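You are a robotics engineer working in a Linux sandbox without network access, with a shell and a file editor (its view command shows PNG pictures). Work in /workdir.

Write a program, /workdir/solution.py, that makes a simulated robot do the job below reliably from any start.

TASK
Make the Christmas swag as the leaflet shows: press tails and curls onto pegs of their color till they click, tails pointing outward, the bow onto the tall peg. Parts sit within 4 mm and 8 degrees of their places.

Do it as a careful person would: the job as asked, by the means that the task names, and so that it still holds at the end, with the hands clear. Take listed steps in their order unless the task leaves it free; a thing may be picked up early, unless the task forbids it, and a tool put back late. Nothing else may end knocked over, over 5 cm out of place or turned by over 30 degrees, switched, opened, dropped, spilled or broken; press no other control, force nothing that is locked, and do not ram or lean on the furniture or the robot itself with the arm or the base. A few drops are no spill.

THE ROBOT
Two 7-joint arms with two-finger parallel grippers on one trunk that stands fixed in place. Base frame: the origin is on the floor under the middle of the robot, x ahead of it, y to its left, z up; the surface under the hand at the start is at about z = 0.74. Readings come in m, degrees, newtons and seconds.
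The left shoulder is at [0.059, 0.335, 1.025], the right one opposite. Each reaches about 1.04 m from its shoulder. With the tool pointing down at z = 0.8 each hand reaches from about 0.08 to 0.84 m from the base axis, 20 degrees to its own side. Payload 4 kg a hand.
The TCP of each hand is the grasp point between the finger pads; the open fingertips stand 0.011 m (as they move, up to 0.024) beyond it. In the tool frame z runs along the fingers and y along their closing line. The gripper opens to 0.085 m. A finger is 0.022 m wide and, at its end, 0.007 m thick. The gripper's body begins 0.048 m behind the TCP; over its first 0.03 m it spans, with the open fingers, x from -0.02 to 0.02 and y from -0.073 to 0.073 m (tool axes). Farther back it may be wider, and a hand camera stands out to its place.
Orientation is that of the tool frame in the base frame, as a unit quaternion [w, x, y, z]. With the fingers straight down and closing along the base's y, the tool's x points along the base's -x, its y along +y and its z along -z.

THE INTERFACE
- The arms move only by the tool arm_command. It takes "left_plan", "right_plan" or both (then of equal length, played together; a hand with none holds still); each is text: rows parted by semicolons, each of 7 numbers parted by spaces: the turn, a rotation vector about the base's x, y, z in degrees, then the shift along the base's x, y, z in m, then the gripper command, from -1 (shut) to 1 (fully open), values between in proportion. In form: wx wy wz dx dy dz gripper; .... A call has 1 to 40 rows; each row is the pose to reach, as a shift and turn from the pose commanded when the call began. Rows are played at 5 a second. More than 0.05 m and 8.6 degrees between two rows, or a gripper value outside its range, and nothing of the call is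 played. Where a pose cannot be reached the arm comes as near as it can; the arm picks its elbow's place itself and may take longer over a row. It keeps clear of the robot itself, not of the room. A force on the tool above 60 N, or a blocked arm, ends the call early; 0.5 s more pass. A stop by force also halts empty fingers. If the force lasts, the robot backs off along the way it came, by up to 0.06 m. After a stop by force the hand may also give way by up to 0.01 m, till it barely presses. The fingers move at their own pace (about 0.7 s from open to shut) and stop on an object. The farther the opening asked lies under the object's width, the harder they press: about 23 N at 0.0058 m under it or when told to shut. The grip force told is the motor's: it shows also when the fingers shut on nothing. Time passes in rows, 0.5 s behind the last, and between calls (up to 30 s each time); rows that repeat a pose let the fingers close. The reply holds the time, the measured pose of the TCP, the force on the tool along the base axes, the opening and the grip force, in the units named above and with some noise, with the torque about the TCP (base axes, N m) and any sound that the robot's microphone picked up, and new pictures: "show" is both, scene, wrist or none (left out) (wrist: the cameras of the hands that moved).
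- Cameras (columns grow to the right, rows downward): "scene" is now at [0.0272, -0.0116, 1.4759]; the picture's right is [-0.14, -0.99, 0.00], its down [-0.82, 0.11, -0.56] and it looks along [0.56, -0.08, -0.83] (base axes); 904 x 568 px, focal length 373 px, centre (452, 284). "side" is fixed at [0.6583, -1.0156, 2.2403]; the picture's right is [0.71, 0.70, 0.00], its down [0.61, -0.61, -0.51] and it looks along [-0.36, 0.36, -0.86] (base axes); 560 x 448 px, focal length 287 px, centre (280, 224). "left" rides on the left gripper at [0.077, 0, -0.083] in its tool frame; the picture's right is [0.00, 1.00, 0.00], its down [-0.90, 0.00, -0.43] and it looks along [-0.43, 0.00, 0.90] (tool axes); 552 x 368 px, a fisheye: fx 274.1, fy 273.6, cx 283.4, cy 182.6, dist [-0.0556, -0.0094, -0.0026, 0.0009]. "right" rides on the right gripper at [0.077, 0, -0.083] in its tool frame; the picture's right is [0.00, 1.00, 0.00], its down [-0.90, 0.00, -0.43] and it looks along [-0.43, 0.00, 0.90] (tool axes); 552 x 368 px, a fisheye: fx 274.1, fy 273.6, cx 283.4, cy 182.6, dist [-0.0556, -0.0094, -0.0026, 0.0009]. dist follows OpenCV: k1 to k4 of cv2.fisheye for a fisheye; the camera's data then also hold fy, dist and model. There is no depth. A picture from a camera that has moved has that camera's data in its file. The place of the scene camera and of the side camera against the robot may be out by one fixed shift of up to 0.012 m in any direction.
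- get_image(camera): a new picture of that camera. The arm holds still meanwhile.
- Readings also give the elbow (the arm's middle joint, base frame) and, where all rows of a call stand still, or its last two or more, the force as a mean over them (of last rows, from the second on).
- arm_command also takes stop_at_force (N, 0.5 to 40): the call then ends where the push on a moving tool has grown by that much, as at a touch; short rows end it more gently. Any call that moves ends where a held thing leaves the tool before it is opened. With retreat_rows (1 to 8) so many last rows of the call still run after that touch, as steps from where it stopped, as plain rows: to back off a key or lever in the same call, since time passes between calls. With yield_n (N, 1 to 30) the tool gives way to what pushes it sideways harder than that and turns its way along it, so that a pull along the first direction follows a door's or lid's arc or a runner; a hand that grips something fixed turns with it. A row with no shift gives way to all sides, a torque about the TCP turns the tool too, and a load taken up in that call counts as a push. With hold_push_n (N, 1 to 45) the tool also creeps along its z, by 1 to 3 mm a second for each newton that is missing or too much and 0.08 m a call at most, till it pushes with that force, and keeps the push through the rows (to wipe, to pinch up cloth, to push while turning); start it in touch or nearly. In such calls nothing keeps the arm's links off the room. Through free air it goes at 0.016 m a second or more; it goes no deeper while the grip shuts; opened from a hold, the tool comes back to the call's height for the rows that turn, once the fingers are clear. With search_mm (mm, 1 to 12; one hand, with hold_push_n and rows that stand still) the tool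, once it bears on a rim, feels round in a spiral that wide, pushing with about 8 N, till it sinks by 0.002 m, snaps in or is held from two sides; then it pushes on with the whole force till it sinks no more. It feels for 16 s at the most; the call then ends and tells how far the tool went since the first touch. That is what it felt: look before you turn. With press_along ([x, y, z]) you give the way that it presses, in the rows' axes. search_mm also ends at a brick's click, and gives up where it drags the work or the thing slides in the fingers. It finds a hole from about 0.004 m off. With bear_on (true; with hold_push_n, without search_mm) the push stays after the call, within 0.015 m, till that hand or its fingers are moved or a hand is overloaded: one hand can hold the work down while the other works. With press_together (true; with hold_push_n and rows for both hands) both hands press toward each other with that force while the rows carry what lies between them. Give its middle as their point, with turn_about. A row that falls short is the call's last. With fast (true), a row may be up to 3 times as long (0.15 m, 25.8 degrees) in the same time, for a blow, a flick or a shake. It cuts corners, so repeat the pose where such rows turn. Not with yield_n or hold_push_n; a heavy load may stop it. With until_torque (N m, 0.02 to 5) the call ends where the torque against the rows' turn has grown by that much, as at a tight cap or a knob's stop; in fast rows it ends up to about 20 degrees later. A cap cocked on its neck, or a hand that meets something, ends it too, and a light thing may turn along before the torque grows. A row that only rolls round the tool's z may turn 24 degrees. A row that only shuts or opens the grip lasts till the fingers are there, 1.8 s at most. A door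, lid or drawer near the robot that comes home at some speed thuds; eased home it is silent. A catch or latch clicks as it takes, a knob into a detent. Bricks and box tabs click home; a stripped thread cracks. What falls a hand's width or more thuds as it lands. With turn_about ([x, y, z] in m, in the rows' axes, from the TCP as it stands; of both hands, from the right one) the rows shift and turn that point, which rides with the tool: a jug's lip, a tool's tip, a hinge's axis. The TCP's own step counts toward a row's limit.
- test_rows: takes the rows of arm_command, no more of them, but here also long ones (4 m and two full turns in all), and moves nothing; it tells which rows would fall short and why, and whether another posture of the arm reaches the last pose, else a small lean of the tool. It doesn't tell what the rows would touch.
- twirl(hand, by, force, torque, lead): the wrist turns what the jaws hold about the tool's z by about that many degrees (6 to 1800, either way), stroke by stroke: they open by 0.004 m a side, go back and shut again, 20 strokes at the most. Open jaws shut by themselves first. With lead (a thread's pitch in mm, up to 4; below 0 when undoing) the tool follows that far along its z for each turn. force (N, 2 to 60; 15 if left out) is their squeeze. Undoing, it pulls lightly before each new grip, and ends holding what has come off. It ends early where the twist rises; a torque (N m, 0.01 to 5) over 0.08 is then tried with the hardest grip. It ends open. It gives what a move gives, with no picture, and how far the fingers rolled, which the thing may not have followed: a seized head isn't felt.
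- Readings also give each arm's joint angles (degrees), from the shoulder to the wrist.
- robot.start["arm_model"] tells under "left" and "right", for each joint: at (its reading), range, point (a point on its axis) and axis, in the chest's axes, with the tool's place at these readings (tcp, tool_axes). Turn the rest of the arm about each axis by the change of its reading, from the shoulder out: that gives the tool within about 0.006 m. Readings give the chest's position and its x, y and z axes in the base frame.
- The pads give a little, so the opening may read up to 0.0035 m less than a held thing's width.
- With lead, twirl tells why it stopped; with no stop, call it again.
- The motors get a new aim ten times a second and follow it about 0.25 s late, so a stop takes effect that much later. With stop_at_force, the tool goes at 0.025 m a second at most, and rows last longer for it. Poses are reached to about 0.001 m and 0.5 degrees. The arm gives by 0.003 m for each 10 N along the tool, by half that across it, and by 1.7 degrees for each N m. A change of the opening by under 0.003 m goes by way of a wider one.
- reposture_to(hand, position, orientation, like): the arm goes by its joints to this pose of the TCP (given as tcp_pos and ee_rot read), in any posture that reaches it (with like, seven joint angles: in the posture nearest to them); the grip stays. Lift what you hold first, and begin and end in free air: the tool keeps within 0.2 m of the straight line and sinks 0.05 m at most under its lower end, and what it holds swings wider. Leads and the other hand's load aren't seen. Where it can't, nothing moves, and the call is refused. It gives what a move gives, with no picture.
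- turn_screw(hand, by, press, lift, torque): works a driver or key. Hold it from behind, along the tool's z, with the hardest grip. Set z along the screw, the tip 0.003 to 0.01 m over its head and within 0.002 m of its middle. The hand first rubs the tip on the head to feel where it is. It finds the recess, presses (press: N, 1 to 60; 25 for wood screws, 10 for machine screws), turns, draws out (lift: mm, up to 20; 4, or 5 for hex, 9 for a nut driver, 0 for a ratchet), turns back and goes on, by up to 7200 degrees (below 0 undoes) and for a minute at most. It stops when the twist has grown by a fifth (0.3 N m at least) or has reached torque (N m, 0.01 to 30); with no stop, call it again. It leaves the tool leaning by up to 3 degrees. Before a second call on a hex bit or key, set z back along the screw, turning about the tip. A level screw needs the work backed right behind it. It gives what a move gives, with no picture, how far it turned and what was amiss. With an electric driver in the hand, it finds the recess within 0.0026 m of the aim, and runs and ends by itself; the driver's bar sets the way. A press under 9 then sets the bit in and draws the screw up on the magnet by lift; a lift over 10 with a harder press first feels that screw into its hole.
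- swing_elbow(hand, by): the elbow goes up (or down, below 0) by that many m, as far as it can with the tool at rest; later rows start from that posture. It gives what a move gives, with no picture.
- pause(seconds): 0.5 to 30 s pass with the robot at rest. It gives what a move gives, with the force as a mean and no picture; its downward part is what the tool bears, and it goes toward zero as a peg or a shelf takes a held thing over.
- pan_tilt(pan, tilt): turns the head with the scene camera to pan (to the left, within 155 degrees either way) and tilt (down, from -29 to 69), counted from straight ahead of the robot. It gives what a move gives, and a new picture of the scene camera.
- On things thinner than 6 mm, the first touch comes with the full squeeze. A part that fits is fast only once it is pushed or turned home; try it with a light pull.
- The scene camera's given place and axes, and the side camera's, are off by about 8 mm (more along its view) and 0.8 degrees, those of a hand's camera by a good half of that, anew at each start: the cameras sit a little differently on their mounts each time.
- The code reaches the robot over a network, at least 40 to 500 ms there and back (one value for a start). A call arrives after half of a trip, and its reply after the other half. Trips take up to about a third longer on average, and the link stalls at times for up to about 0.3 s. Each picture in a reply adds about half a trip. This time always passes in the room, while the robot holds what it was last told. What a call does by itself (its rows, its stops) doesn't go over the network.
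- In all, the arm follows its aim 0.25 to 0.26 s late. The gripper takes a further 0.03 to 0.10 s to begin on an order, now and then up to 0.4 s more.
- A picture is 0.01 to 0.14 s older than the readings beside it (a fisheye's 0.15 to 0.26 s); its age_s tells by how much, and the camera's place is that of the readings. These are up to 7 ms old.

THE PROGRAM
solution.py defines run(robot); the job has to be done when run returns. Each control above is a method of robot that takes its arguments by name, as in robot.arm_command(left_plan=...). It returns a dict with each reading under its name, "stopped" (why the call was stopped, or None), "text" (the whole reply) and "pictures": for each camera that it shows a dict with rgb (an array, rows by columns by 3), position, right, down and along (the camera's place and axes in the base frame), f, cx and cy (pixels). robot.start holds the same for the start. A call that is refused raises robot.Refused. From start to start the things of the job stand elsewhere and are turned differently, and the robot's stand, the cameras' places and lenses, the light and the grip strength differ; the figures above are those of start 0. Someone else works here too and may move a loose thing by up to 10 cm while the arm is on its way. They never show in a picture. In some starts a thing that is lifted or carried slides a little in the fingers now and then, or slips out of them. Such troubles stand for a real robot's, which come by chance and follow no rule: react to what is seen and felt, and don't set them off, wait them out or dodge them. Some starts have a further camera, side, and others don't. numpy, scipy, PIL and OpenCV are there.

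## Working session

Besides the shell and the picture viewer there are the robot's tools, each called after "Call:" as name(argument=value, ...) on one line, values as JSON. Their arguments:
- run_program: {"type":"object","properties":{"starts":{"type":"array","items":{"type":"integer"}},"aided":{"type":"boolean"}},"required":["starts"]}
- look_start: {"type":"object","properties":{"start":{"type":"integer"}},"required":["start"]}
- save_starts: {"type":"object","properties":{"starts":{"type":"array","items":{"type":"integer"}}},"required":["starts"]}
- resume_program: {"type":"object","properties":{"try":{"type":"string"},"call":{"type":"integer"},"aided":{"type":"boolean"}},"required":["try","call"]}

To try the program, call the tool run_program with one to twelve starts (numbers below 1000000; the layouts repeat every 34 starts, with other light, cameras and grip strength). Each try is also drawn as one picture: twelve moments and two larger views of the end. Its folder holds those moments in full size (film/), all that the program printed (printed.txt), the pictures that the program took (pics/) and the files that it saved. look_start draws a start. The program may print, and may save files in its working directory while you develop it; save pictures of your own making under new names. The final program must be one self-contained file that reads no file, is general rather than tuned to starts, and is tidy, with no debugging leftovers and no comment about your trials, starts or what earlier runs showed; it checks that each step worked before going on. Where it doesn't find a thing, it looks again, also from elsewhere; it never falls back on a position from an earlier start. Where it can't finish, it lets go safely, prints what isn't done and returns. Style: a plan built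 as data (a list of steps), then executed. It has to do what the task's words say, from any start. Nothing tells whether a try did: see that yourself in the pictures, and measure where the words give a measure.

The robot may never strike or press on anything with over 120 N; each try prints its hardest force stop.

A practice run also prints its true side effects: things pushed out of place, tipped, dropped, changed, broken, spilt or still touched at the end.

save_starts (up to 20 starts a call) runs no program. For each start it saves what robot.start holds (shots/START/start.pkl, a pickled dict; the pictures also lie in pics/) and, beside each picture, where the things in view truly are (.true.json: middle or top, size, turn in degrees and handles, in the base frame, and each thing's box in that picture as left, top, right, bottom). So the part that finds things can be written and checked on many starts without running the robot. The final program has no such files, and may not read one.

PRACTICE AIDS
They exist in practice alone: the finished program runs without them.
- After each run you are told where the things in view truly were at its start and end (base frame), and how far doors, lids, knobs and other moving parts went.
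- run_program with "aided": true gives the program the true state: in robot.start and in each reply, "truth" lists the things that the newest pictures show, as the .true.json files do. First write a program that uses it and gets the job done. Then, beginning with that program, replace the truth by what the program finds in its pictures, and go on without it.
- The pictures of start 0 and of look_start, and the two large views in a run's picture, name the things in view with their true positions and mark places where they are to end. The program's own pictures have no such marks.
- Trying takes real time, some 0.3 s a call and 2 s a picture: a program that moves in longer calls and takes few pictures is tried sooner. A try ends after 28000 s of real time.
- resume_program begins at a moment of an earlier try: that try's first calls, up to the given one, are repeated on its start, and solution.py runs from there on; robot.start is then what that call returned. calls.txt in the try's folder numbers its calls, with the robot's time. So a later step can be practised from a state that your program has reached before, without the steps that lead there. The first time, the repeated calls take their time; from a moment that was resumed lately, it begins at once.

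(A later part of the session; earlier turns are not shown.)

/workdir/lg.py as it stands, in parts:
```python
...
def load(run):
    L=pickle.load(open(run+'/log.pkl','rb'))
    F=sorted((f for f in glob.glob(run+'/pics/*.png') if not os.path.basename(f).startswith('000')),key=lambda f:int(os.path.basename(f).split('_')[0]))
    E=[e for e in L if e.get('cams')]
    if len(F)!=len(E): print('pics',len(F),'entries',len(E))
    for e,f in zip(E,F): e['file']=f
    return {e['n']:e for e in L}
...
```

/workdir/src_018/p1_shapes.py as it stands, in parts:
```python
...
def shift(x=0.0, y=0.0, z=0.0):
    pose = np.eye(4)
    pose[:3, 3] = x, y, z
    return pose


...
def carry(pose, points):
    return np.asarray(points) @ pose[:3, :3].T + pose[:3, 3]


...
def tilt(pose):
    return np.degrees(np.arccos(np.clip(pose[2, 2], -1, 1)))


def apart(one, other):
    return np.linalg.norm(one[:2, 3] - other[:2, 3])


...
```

View /workdir/v/a.png

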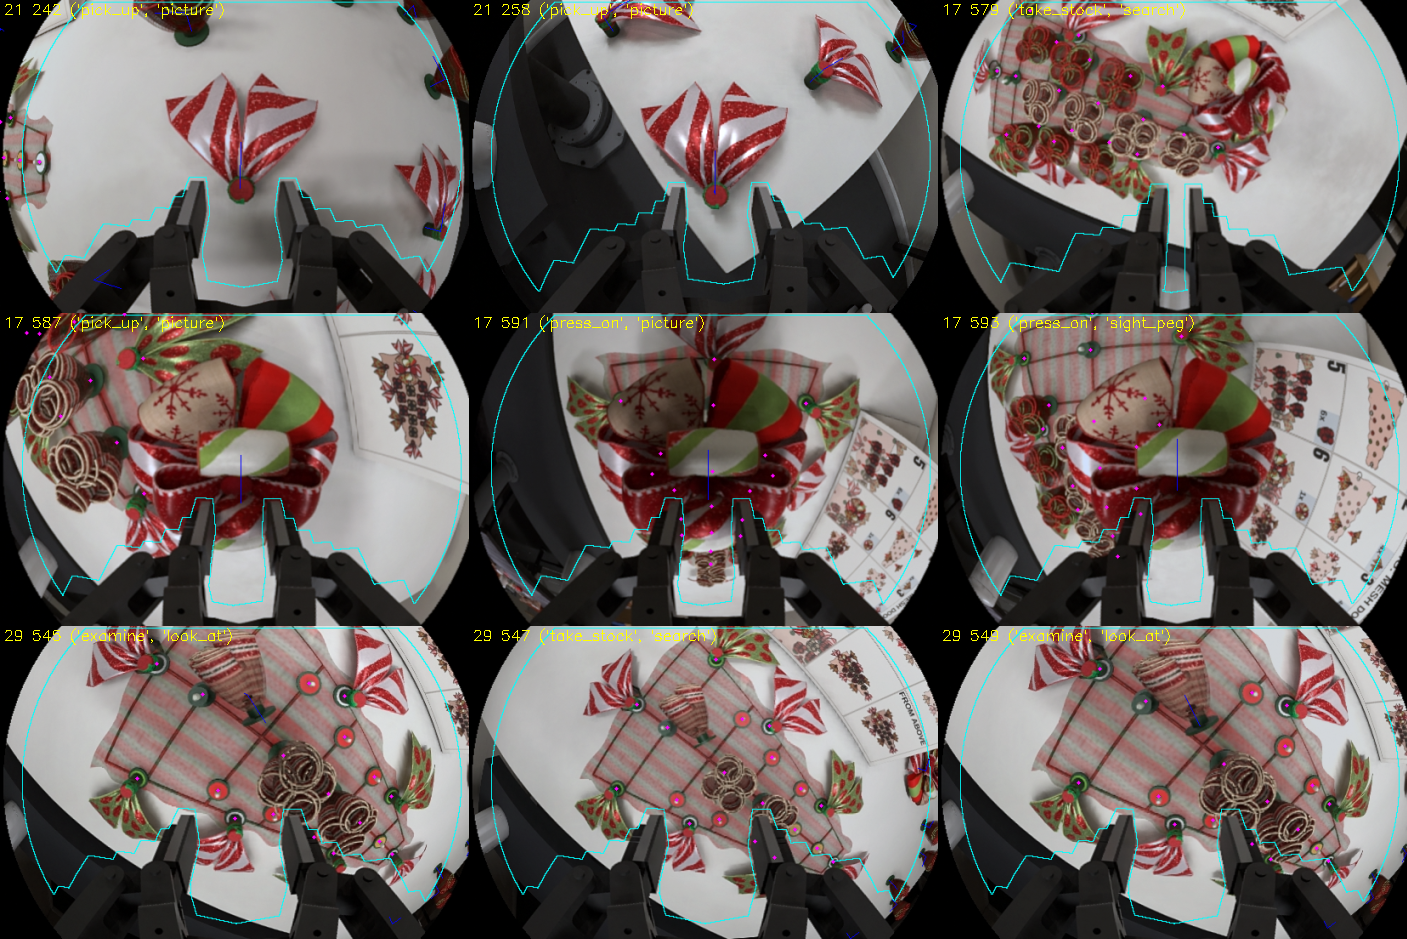

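```bash
cd /workdir; cat > t30.py <<'E'
# tail picks by grip: lean in the part's axes, side of the camera, outcome, how far the tail was pushed
from lg import *
from collections import defaultdict
S=defaultdict(list)
for run in sorted(glob.glob('runs/01[58]_start*')):
    L=pickle.load(open(run+'/log.pkl','rb'))
    for i,e in enumerate(L[:-4]):
        if 'pick_up' in e['tags'] and e['kw'].get('stop_at_force')==6 and 'rescue' not in e['tags'] and 'state' in L[i-1]:
            c=L[i+1];h='left' if 'left_plan' in c['kw'] else 'right';q=c[h+'_ee_rot'];T=shift(*c[h+'_tcp_pos']);T[:3,:3]=Rotation.from_quat([*q[1:],q[0]]).as_matrix()
            ps=[p for p in L[i-1]['state']['loose'] if 'tail' in p[0] and apart(p[1],T)<0.02 and tilt(p[1])<1]
            if not ps or 'pick_up' not in c['tags']: continue
            P=ps[0][1];G=np.linalg.inv(P)@T;lean=round(np.degrees(np.arctan2(-G[0,2],-G[2,2]))/10)*10;side='front' if G[0,0]>0 else 'back'
            nx=[x for x in L[i+1:] if 'state' in x][0];t=[t for t in nx['truth'] if 'tail' in t['name'] and np.hypot(*(np.array(t['centre'])-carry(P,(0.0425,0,0)))[:2])<0.04]
            d=carry(np.linalg.inv(P),t[0]['centre'])[0]*1000-42.5 if t else np.nan
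            S[lean].append((c[h+'_grip_width']*1000,d,G[0,3]*1000,G[2,3]*1000,run[-7:]))
for k in sorted(S):
    a=np.array([x[:4] for x in S[k]]);print(k,len(a),'fail',[(x[4],round(x[2],1)) for x in S[k] if x[0]<12],'w',np.percentile(a[:,0],[10,50,90]).round(1),'push',np.nanpercentile(a[:,1],[10,50,90]).round(1),'tcp',a[:,2:].mean(0).round(1))
E
python3 t30.py
```

```text
-30 4 fail [('start21', np.float64(-13.2)), ('start21', np.float64(-13.2))] w [ 0.   7.9 15.9] push [ 5.9 12.6 16.8] tcp [-13.2  33.4]
-20 5 fail [] w [15.8 15.9 16.1] push [1.4 2.1 3.5] tcp [-10.7  34. ]
-10 15 fail [] w [15.7 16.  16.2] push [0.  1.1 2.5] tcp [-8.9 36.2]
0 151 fail [] w [15.8 16.  16.2] push [0.  0.8 1.6] tcp [-8.  32.9]
10 21 fail [] w [15.8 16.  16.1] push [-0.3  0.3  1.1] tcp [-6.8 34.5]
20 20 fail [] w [15.4 15.6 15.8] push [0.2 0.8 1.5] tcp [-5.5 36.3]
30 3 fail [] w [15.6 15.7 15.7] push [0.1 0.5 0.9] tcp [-4.2 37.9]
40 2 fail [] w [15.6 15.6 15.6] push [-0.   0.4  0.8] tcp [-1.9 38.5]
```

```bash
cd /workdir && wc -l src/* && cat build.sh && cat ed.py && cat src/head.py src/p0_maps.py | cut -c1-160 | head -150
```

```text
   173 src/dev.py
    14 src/head.py
   170 src/p0_maps.py
   257 src/p1_shapes.py
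   363 src/p2_vision.py
   208 src/p3_arms.py
   563 src/p4_world.py
   508 src/p5_job.py
  2256 total
#!/bin/bash
# ./build.sh [dev [LIMIT]]
cd /workdir/src
{ cat head.py p0_maps.py; for f in p1_shapes p2_vision p3_arms p4_world p5_job; do [ $f = p1_shapes ] && echo || { echo; echo; }; cat $f.py; done
  if [ "$1" = dev ]; then cat dev.py; echo "LIMIT = ${2:-99}"; [ -n "$3" ] && cat $3; fi; } > ../solution.py
python3 -c "import ast;ast.parse(open('/workdir/solution.py').read())" && wc -l ../solution.py
def edit(p,*pairs):
    p='/workdir/src/'+p;s=open(p).read()
    for a,b in zip(pairs[::2],pairs[1::2]):
        assert s.count(a)==1,(p,a[:70],s.count(a))
        s=s.replace(a,b)
    open(p,'w').write(s)
def between(p,start,end,new):
    p='/workdir/src/'+p;s=open(p).read();i=s.index(start);j=s.index(end,i+1) if end else len(s)
    open(p,'w').write(s[:i]+new+s[j:])
import copy
import re
from collections import Counter, namedtuple
from contextlib import suppress
from dataclasses import dataclass
from functools import lru_cache, partial

import cv2
import numpy as np
from scipy import fft, ndimage
from scipy.optimize import least_squares
from scipy.spatial import cKDTree
from scipy.spatial.transform import Rotation

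DOTTED_MAP = """
....................................................
.......................r....r.......................
......................ggrrrggg......................
.....................gggggggrgg.....................
....................gggrrggrrrgg....................
...................gggrrgggrrrggg...................
..................ggggrrggggrrrggg..................
.................grrgrrggggggrrgrrgg................
................rrrrggggggggggggrrrr................
...............rrrrggggggggggggggrrrr...............
.............grrrrrggggrrggrrggggrrrrrg.............
............ggrrrrggggrrrggrrrggggrrrrgg............
...........ggrrrrgggggrrrggrrrgggggrrrrgg...........
..........ggggggggrrggrrrggrrrggrrgggggggg..........
.........ggggggggrrrggrrrggrrrrgrrrrggggggg.........
........ggggggggrrrrggrrrggrrrggrrrrrggggggg........
.......ggggggggrrrrrggrrrgggrrggrrrrrgggggggg.......
......gggggggggrrrrrggrrggggrgggrrrrrggggggggg......
.....gggrrrrgggrrrrrggggggggggggrrrrrgggrrrrggg.....
.....grrrrrrggggrrrggggggggggggggrrrggggrrrrrrg.....
....ggrrrrrrggggggggggggggggggggggggggggrrrrrrrg....
....grrrrrrrggggggggggggggggggggggggggggrrrrrrrg....
...ggrrrrrrggggggggrggggggggggggrggggggggrrrrrrgg...
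...ggrrrrrgggrggggrrrrggg..ggggrrrggggrgggrrrrrgg...
...ggggggggrrrrgggrrrrggg..gggrrrrgggrrrrggggggggg..
..ggggggggrrrrrggrrrrrggg..gggrrrrrggrrrrrgggggggg..
..ggggggggrrrrrrgrrrrrrgg..ggrrrrrrgrrrrrrrggggggg..
..gggggg.grrrrrrgrrrrrrgg...ggrrrrrgrrrrrrr.gggggg..
.............rrgggrrrrgg....ggrrrrgggrr.............
..............rgggrrrrgg.....grrrrgggr..............
...............ggggrrgg......ggrrgggg...............
................gggggg........gggggg................
................gggggg........gggggg................
.................gggg..........gggg.................
..................ggg..........ggg..................
...................g............g...................
....................................................
....................................................
"""

STRIPED_MAP = """
....................................................
.......................r....w.......................
......................wwwrrwwr......................
.....................wwrwwwwwrr.....................
....................wwrrwwwrrwrr....................
...................wrrrwwwwrrwrrrr..................
..................wrrrrwrrwrrwrrrr..................
................rrrrrwwrrrwrrwrrrrww................
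...............rrrrrwwrrrrwrrwrrrrww................
..............rrrrrwwrrrrrwrrwrrrrwww...............
.............rrrrwwrrrrrrwwrrwrrrrwwwww.............
............rrrwwwrrrrrrwwrrrwrrrrwwwwww............
...........rrwwwrrrrrrrwwwrrrwrrrrwwwwwww...........
..........wwwwwrrrrrrrwwwwrrrwrrrrwwwwwwwr..........
.........wwwrrrrrrrrwwwwwwrrrwrrrrwwwwwwrrr.........
........wwrrrrrrrrwwwwwwwwrrrwrrrwwwwwwwrrrr........
.......rrrrrrrrrwwwwwwwwwrrrwwrrrwwwwwwwrrrrr.......
......rrrrrrrrrwwwwwwwwwwrrrwwrrrwwwwwwwrrrrrr......
.....rrrrrrrrwwwwwwwwwwwwrrrwwrrrwwwwwwrrrrrrrr.....
.....rrrrrwwwwwwwwwwwwwwwrrrwrrrrwwwwwwrrrrrrrw.....
....rrrrwwwwwwwwwwwwwwwrrwwwwrrrrwwwwwrrrrrrrwww....
....rrwwwwwwwwwwwwwwrrrrrwwwwrrrrwwwwwrrrrrrrwww....
...rrwwwwwwwwwrrrrrrrrrrrwwwwrrrwwwwwrrrrrrrwwwrr...
...wwwwwwwwwrrrrrrrrrrrrr..wrrrrwwwwwrrrrrrwwwwrr...
...wwwwwwwwrrrrrrrrrrrrrr..rrrrrwwwwrrrrrrwwwwrrrr..
..wwwwwwwrrrrrrrrrrrrrrrr..rrrrrwwwwrrrrrwwwwrrrrr..
..wwwwwrrrrrrrrrrrrrrrrrw..rrrrwwwwwrrrrwwwwrrrrrr..
..wwwwrrrrrrwwrrrrrrrrrrw...rrrwwwwwrrrwwww.rrrrrr..
.............wwwwwwwwwww....rrrwwwwwrrr.............
..............wwwwwwwwww.....rrwwwwrrr..............
...............rrrrrwrw......rrwwwwrr...............
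................rrrrrr........rwwwwr................
................rrrrrr........wwwwwr................
.................rrrr..........wwww.................
..................rrr..........www..................
...................r............w...................
....................................................
....................................................
"""

BOW_MAP = """
....................ttt......rrr....................
.................ttttttt....rrrrrrr.................
...............ttttttttt....rrrrrrrll...............
.............ttttttttttt....rrrrrrlllll.............
............tdtttttttttt....rrrrrrllllll............
..........tttttttttttttt....rrrrrlllllllll..........
.........ttttttttttttttt....rrrrrllllllllll.........
........tttttttttttttttt....rrrrllllllllllrr........
.......tttttttttttttttttWWWWrrrrlllllllllrrrr.......
......ttttttttttttttLLWWWWWWWWWWlllllllllrrrrr......
.....ttttttttttttttLLWWWWWWWWWWLLlllllllrrrrrrr.....
......tttttttttttttLWWWWWWWWWWLLLllllllrrrrrrr......
.......ttttttttttttWWWWWWWWWWLLLLrllllrrrrrrr.......
........tttttttttttWWWWWWWWWLLLWWrrllrrrrrrr........
..........ttttttttttWWWWWWWLLLWRllllrrrrrr..........
...........tttttttttWWWWWLLLWRRRlllrrrrrr...........
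..www.......tdttttttWWWWLLLWRRRllllrrrrr.......rrw..
.wwwwwrr.....ttttttttWWWLLWRRWLlllrrrrr.....rrrrrrw.
.wwwwwwwrr.....ttttttWWLLWRRLLLllrrrr.....rrrrrrrrr.
.wwwwwwwwrDDWWD.ttttttWLWRRLLLrlrrrr.WDWDWrrrwwrrrr.
.wwwwwwwwwDDDDDDDtttttLLRRLLWWrrrrrDDDDWDDDwwwwwrrr.
wrwwwwwwwDDDDDDDDDDttttWRRLWWrrrrDDDDDDWDDDwwwwwwrrw
wrrwwwwwwDDDDDDDDDDDDWWWRRRRRWWWDDDDDDDDDDDwwwwwwwww
wrrrwwwwwDDDDDDDDDDDDWWRRRRRWWWWDDDDDDDDDDDwwrrrwwww
wrrrrrrrWDDDDDDDDDDDDRRRRRRWWWWWDDDDDDDDDDDDrrrrrrww
wrrrrrrrDDDDDDDDDDDDDRRRRWWWWWWWDDDDDDDDDDDDrrrrrrrw
wwrrrrrrDDDDDDDDDDDDDRRRWWWWWWWWDDDDDDDDDDDDrrrrrrrw
wwwrrrrrDDDDDDDDDDDDDRRWWWWWWWWWDDDDDDDDDDDDrrrrrrrw
wwwwrrrwwDDDDDDDDDDDDRWWWWWWWWRDDDDDDDDDDDDwwwwwrrrw
wrwwwwwwwDDDDDDDDDDDDWWWWWWWWRRDDDDDDDDDDDDwwwwwwrrw
wrrwwwwwwDDDDDDDDDDrgggWWLWRWttttDDDDDDDDDDwwwwwwwrw
.rrrwwwwrrDDDDDDDrrrrgWWLLRRLLtttttDDDDDDDDwwwwwwww.
.rrrrrrrrrWDWDW.grrrrrLLLRRWLLtttttt.DDWDDrwwwwwwww.
.wrrrrrrrr.....ggrrrrLLLRRWLLWWtttttt.....rrwwwwwww.
.wrrrrrr.....ggggrrgrLWRRRLLLWWtttttttt.....rrwwwww.
..wrr.......gggggggggRRRWLLLWWWWtttttttt.......www..
...........gggggggggRRRWLLLWWWWWttttttttt...........
..........grrggggrrRRWLLLLWWWWWWttttttdttt..........
........grrrrrgggrrRWLLLWWWWWWWWWttttttttttt........
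.......ggrrrrrggrrrWLLLWWWWWWWWWWtttttttttttt.......
......gggrrrrrgggrrLLLWWWWWWWWWWLttttttttttttt......
.....ggggrrrrggggggLLWWWWWWWWWWLLtttttttttttttt.....
......ggggrrggggggggWWWWWWWWWWLLtttttttttttttt......
.......gggggggggggggrrrrWWWWttttttttttttttttt.......
........gggggggggggrrrrr....tttttttttttttttt........
.........gggrrrggggrrrrg....tttttdttttttttt.........
..........grrrrrgggrrrrg....tttttdtttttttt..........
............grrrgggrrrrg....tttttttttttt............
.............grrggggrrgg....ttttttttttt.............
...............ggggggggg....ttttttttt...............
.................ggggggg....ttttttt.................
....................ggg......ttt....................
"""
```

```bash
cd /workdir && cat src/p1_shapes.py
```

```text
# Heights over the table, in m.
TABLE_Z = 0.74
TABLE_SIZE = np.array([0.70, 1.39])
WALL_GAP = 0.02
DISC_Z = 0.008
PIN_LENGTH = 0.011
LEAFLET_LEAN = 29.0
SEAT_Z = {"green": DISC_Z, "white": DISC_Z, "tan": DISC_Z, "red": DISC_Z, "tall": 0.036}

# The pegs in the frame's own axes (x runs to the tip), each with the heading that the leaflet
# gives the part on it.
Peg = namedtuple("Peg", "colour x y heading")
PEGS = [Peg(colour, x / 1000, y / 1000, heading) for colour, places in {
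    "green": [(-170, 123.3, 80), (-170, -123.3, -80), (105, 58.6, 80), (105, -58.6, -80)],
    "white": [(-220, 0, 180), (-47, 94.4, 80), (-47, -94.4, -80), (220, 0, 0)],
    "tan": [(-55, 0, 0), (20, 0, 0), (95, 0, 0), (162, 0, 0)],
    "red": [(-85, 76, 0), (-85, -76, 0), (-15, 61, 0), (-15, -61, 0), (55, 56, 0), (55, -56, 0)],
    "tall": [(-160, 0, 0)],
}.items() for x, y, heading in places]
PART_FOR = {"green": "dotted tail", "white": "striped tail", "tan": "jute curl", "red": "red curl", "tall": "bow"}

# Colours, as shares of the table's white.
PALETTE = {
    "r": (0.64, 0.16, 0.16), "d": (0.43, 0.09, 0.10), "w": (0.86, 0.81, 0.83),
    "g": (0.43, 0.49, 0.27), "l": (0.54, 0.66, 0.34), "t": (0.70, 0.58, 0.49),
    "_": (1.0, 1.0, 1.0), "a": (0.80, 0.80, 0.80), "k": (0.42, 0.40, 0.40),
    "f": (0.78, 0.58, 0.55), "m": (0.40, 0.24, 0.22),
    "j": (0.43, 0.30, 0.26), "p": (0.58, 0.35, 0.32), "s": (0.63, 0.51, 0.48), "b": (0.55, 0.44, 0.37),
    "e": (0.54, 0.19, 0.15), "o": (0.44, 0.30, 0.20), "i": (0.42, 0.27, 0.24), "v": (0.43, 0.37, 0.26),
}
PLASTIC = (0.13, 0.23, 0.16)
PEG_COLOURS = {"green": (0.45, 0.75, 0.22), "white": (1.0, 1.0, 1.0), "tan": (0.85, 0.65, 0.35),
               "red": (0.95, 0.18, 0.15), "tall": PLASTIC}


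# ---------------------------------------------------------------- poses (4 x 4 matrices)

def shift(x=0.0, y=0.0, z=0.0):
    pose = np.eye(4)
    pose[:3, 3] = x, y, z
    return pose


def turn(x=0.0, y=0.0, z=0.0):
    """The turn by a rotation vector given in degrees."""
    pose = np.eye(4)
    pose[:3, :3] = cv2.Rodrigues(np.radians([x, y, z]))[0]
    return pose


def carry(pose, points):
    return np.asarray(points) @ pose[:3, :3].T + pose[:3, 3]


def carry_each(poses, points):
    return (poses[:, :3, :3] @ points.T + poses[:, :3, 3:]).swapaxes(1, 2)


def unit(vectors):
    return vectors / (np.linalg.norm(vectors, axis=-1, keepdims=True) + 1e-12)


def angle_between(one, other):
    return np.degrees(np.arccos(np.clip((unit(one) * unit(other)).sum(-1), -1, 1)))


def heading(pose):
    return np.degrees(np.arctan2(pose[1, 0], pose[0, 0]))


def tilt(pose):
    return np.degrees(np.arccos(np.clip(pose[2, 2], -1, 1)))


def apart(one, other):
    return np.linalg.norm(one[:2, 3] - other[:2, 3])


def wrapped(angle, period=360):
    return (angle + period / 2) % period - period / 2


# ---------------------------------------------------------------- what the things look like

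def span(low, high, step):
    return np.linspace(low, high, max(2, int(np.ceil(abs(high - low) / step)) + 1))


def grid(*axes):
    return np.stack(np.meshgrid(*axes, indexing="ij"), -1).reshape(-1, len(axes))


def lathe(profile, step):
    """Points on the surface of revolution through the (radius, height) pairs of profile."""
    rings = []
    for start, end in zip(profile, profile[1:]):
        for radius, z in np.linspace(start, end, len(span(0, np.hypot(*np.subtract(end, start)), step))):
            angle = span(0, 2 * np.pi, step / max(radius, step))[:-1]
            rings.append(np.c_[radius * np.cos(angle), radius * np.sin(angle), np.full(len(angle), z)])
    return np.concatenate(rings)


def painted(points, colour):
    return np.c_[points, np.broadcast_to(colour, points.shape)]


def placed(look, pose):
    return np.c_[carry(pose, look[:, :3]), look[:, 3:]]


def letters(text):
    return np.array([list(row) for row in text.split()])


def nearest_of(mask):
    return tuple(ndimage.distance_transform_edt(~mask, return_distances=False, return_indices=True))


def sheet(cells, pitch, step):
    """Turn a letter map into flat points about its middle, with their colours."""
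    filled = cells != "."
    colours = np.array([[PALETTE[c.lower()] for c in row] for row in cells[nearest_of(filled)]])
    middle = (np.array(cells.shape) - 1) / 2
    places = grid(*(span(-0.5, size - 0.5, step / pitch) for size in cells.shape))
    places = places[ndimage.map_coordinates(filled * 1.0, places.T, order=1, mode="grid-constant") > 0.45]
    colour = [ndimage.map_coordinates(colours[..., c], places.T, order=1, mode="nearest") for c in range(3)]
    return (places - middle) * pitch, np.transpose(colour)


def tail_look(text, step):
    flat, colour = sheet(letters(text), 0.0025, step)
    flat[:, 0] += 0.0475
    arch = np.interp(np.hypot(*flat.T), [0.012, 0.035, 0.05, 0.065, 0.08, 0.1],
                     [0.028, 0.031, 0.029, 0.023, 0.014, 0.003])
    return np.concatenate([
        np.c_[flat, arch, colour],
        painted(lathe([(0, 0), (0.008, 0), (0.008, 0.02)], step), PLASTIC),
        painted(lathe([(0.0085, 0.02), (0.0085, 0.032), (0.007, 0.032)], step), (0.18, 0.36, 0.2)),
        painted(lathe([(0.0068, 0.033), (0.0068, 0.034), (0, 0.034)], step), (0.77, 0.22, 0.24))])


def curl_look(bands, inside, rims, step):
    """A round foot and four banded rolls that lean outward, two of them a little higher."""
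    pieces = [painted(lathe([(0, 0), (0.017, 0), (0.017, 0.003), (0.0065, 0.003), (0.0065, 0.014)], step), PLASTIC)]
    for corner, top, rim in zip([(1, 1), (-1, 1), (-1, -1), (1, -1)], 2 * (0.0775, 0.069), 2 * rims):
        profile = [(0.006, 0.012), (0.012, 0.028), (0.0145, 0.048), (0.0155, top - 0.004)]
        wall = lathe(profile, step)
        band = np.int32(np.interp(wall[:, 2], [0.012, top - 0.004], [0, len(bands) - 0.01]))
        roll = np.concatenate([painted(wall, np.array([PALETTE[c] for c in bands])[band]),
                               painted(lathe([(radius - 0.0025, z) for radius, z in profile], step), PALETTE[inside]),
                               painted(lathe([profile[-1], (0.0155, top), (0.0105, top)], step), PALETTE[rim])])
        slope = 0.0124 * np.array(corner) / (top - 0.008)
        roll[:, :3] += np.c_[np.outer(roll[:, 2] - 0.008, slope), -roll[:, :2] @ slope]
        pieces.append(roll)
    return np.concatenate(pieces)


def bow_look(step):
    """Capitals in the bow's map are the upper loops; the lower ones run on beneath them."""
    cells = letters(BOW_MAP)
    upper = np.char.isupper(cells)
    flat, colour = sheet(np.where(upper, cells[nearest_of(np.char.islower(cells))], cells), 0.003, step)
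    lower = np.c_[flat, np.interp(np.hypot(*flat.T), [0, 0.055, 0.07, 0.08], [0.03, 0.042, 0.039, 0.03]), colour]
    flat, colour = sheet(np.where(upper, cells, "."), 0.003, step)
    z = np.interp(np.hypot(*flat.T), [0.015, 0.04, 0.055], [0.06, 0.073, 0.066])
    knot = (abs(flat[:, 0]) < 0.011) & (abs(flat[:, 1]) < 0.015)
    z[knot] = 0.076 + 0.013 * np.sqrt(1 - (flat[knot, 0] / 0.0115) ** 2)
    return np.concatenate([lower, np.c_[flat, z, colour]])


def leaflet_look(step):
    """The printed face; the origin is the middle of its lower edge."""
    flat, colour = sheet(letters(LEAFLET_MAP), 0.01, step)
    face = np.c_[np.zeros(len(flat)), -flat[:, 1], 0.15 - flat[:, 0]]
    return np.c_[carry(turn(y=LEAFLET_LEAN), face), colour]


def frame_outline(step, margin=0.0):
    flat = grid(span(-0.236 - margin, 0.243 + margin, step), span(-0.152 - margin, 0.152 + margin, step))
    return flat[abs(flat[:, 1]) < margin + np.interp(flat[:, 0], [-0.236, 0.243], [0.152, 0.034])]


def peg_look(colour, step):
    seat = SEAT_Z[colour]
    post = [(0.006, DISC_Z), (0.006, seat - 0.003), (0.009, seat - 0.003), (0.009, seat), (0.003, seat)]
    return np.concatenate([
        painted(lathe([(0.013, DISC_Z - 0.003), (0.013, DISC_Z), (0.0109, DISC_Z)], step), PLASTIC),
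        painted(lathe([(0.0102, DISC_Z), (0.003, DISC_Z)] + (post if seat > DISC_Z else []), step),
                PEG_COLOURS[colour]),
        painted(lathe([(0.0023, seat), (0.0023, seat + PIN_LENGTH), (0, seat + PIN_LENGTH)], step), PALETTE["w"])])


def seat_of(peg):
    """The pose, in the frame's axes, of a part that sits on this peg."""
    return shift(peg.x, peg.y, SEAT_Z[peg.colour]) @ turn(z=peg.heading)


def cap_look(colour, step):
    """What shows where a peg is when a tail sits on it."""
    look = look_of(PART_FOR[colour], step)
    return placed(look[np.hypot(look[:, 0], look[:, 1]) < 0.016], shift(z=DISC_Z))


def frame_look(filled, step):
    flat = frame_outline(step)
    pieces = [painted(np.c_[flat, np.full(len(flat), 0.002)], PALETTE["f"])]
    pieces += [peg_look(peg.colour, step) + (peg.x, peg.y, 0, 0, 0, 0) for peg in PEGS]
    return np.concatenate(pieces + [placed(look_of(PART_FOR[peg.colour], step), seat_of(peg)) for peg in filled])


@lru_cache(None)
def look_of(name, step):
    """A thing's surface as rows of x, y, z, red, green, blue, about step apart.

    The frame goes by the tuple of its pegs that already bear a part.
    """
    if isinstance(name, tuple):
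        return frame_look(name, step)
    if name in PEG_COLOURS:
        return peg_look(name, step)
    return {"dotted tail": partial(tail_look, DOTTED_MAP),
            "striped tail": partial(tail_look, STRIPED_MAP),
            "jute curl": partial(curl_look, "jjjjjjjppsp", "j", "bb"),
            "red curl": partial(curl_look, "eeeooeeeooe", "i", "ev"),
            "green cap": partial(cap_look, "green"), "white cap": partial(cap_look, "white"),
            "bow": bow_look, "leaflet": leaflet_look}[name](step)


# ---------------------------------------------------------------- the room that things take up

def drums(*sizes):
    """Points on upright drums, each given as (x, y, radius, bottom, top)."""
    return np.concatenate([lathe([(0, low), (radius, low), (radius, top), (0, top)], 0.0014) + (x, y, 0)
                           for x, y, radius, low, top in sizes])


def leaflet_bulk():
    flat = grid(span(-0.004, 0.19, 0.0014), span(-0.212, 0.212, 0.0014))
    return np.c_[flat, np.clip((flat[:, 0] + 0.004) / np.tan(np.radians(LEAFLET_LEAN)), 0, 0.265)]


def leaflet_tiles():
    """The corners of small pieces that make up the leaflet's face."""
    return [carry(turn(y=LEAFLET_LEAN), grid([0], [y, y + 0.054], [z, z + 0.062]))
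            for y, z in grid(np.arange(-4, 4) * 0.054, np.arange(5) * 0.062 - 0.005)]


def frame_bulk():
    flat = frame_outline(0.0014)
    return np.concatenate([np.c_[flat, np.full(len(flat), 0.005)], drums((-0.24, 0, 0.02, 0, 0.005))])


LEAFLET_BULK, LEAFLET_TILES, FRAME_BULK = leaflet_bulk(), leaflet_tiles(), frame_bulk()
PEG_ROOM = drums((0, 0, 0.045, 0, PIN_LENGTH))
TAIL_BULK = np.concatenate([drums((0, 0, 0.009, 0, 0.034)), look_of("dotted tail", 0.0013)[:, :3] + (0, 0, 0.001)])
CURL_BULK = drums((0, 0, 0.017, 0, 0.014), (0, 0, 0.026, 0.014, 0.078))
BOW_BULK = drums((0, 0, 0.016, 0, 0.093), (0, 0, 0.077, 0.008, 0.048), (0, 0, 0.055, 0.048, 0.074))
```

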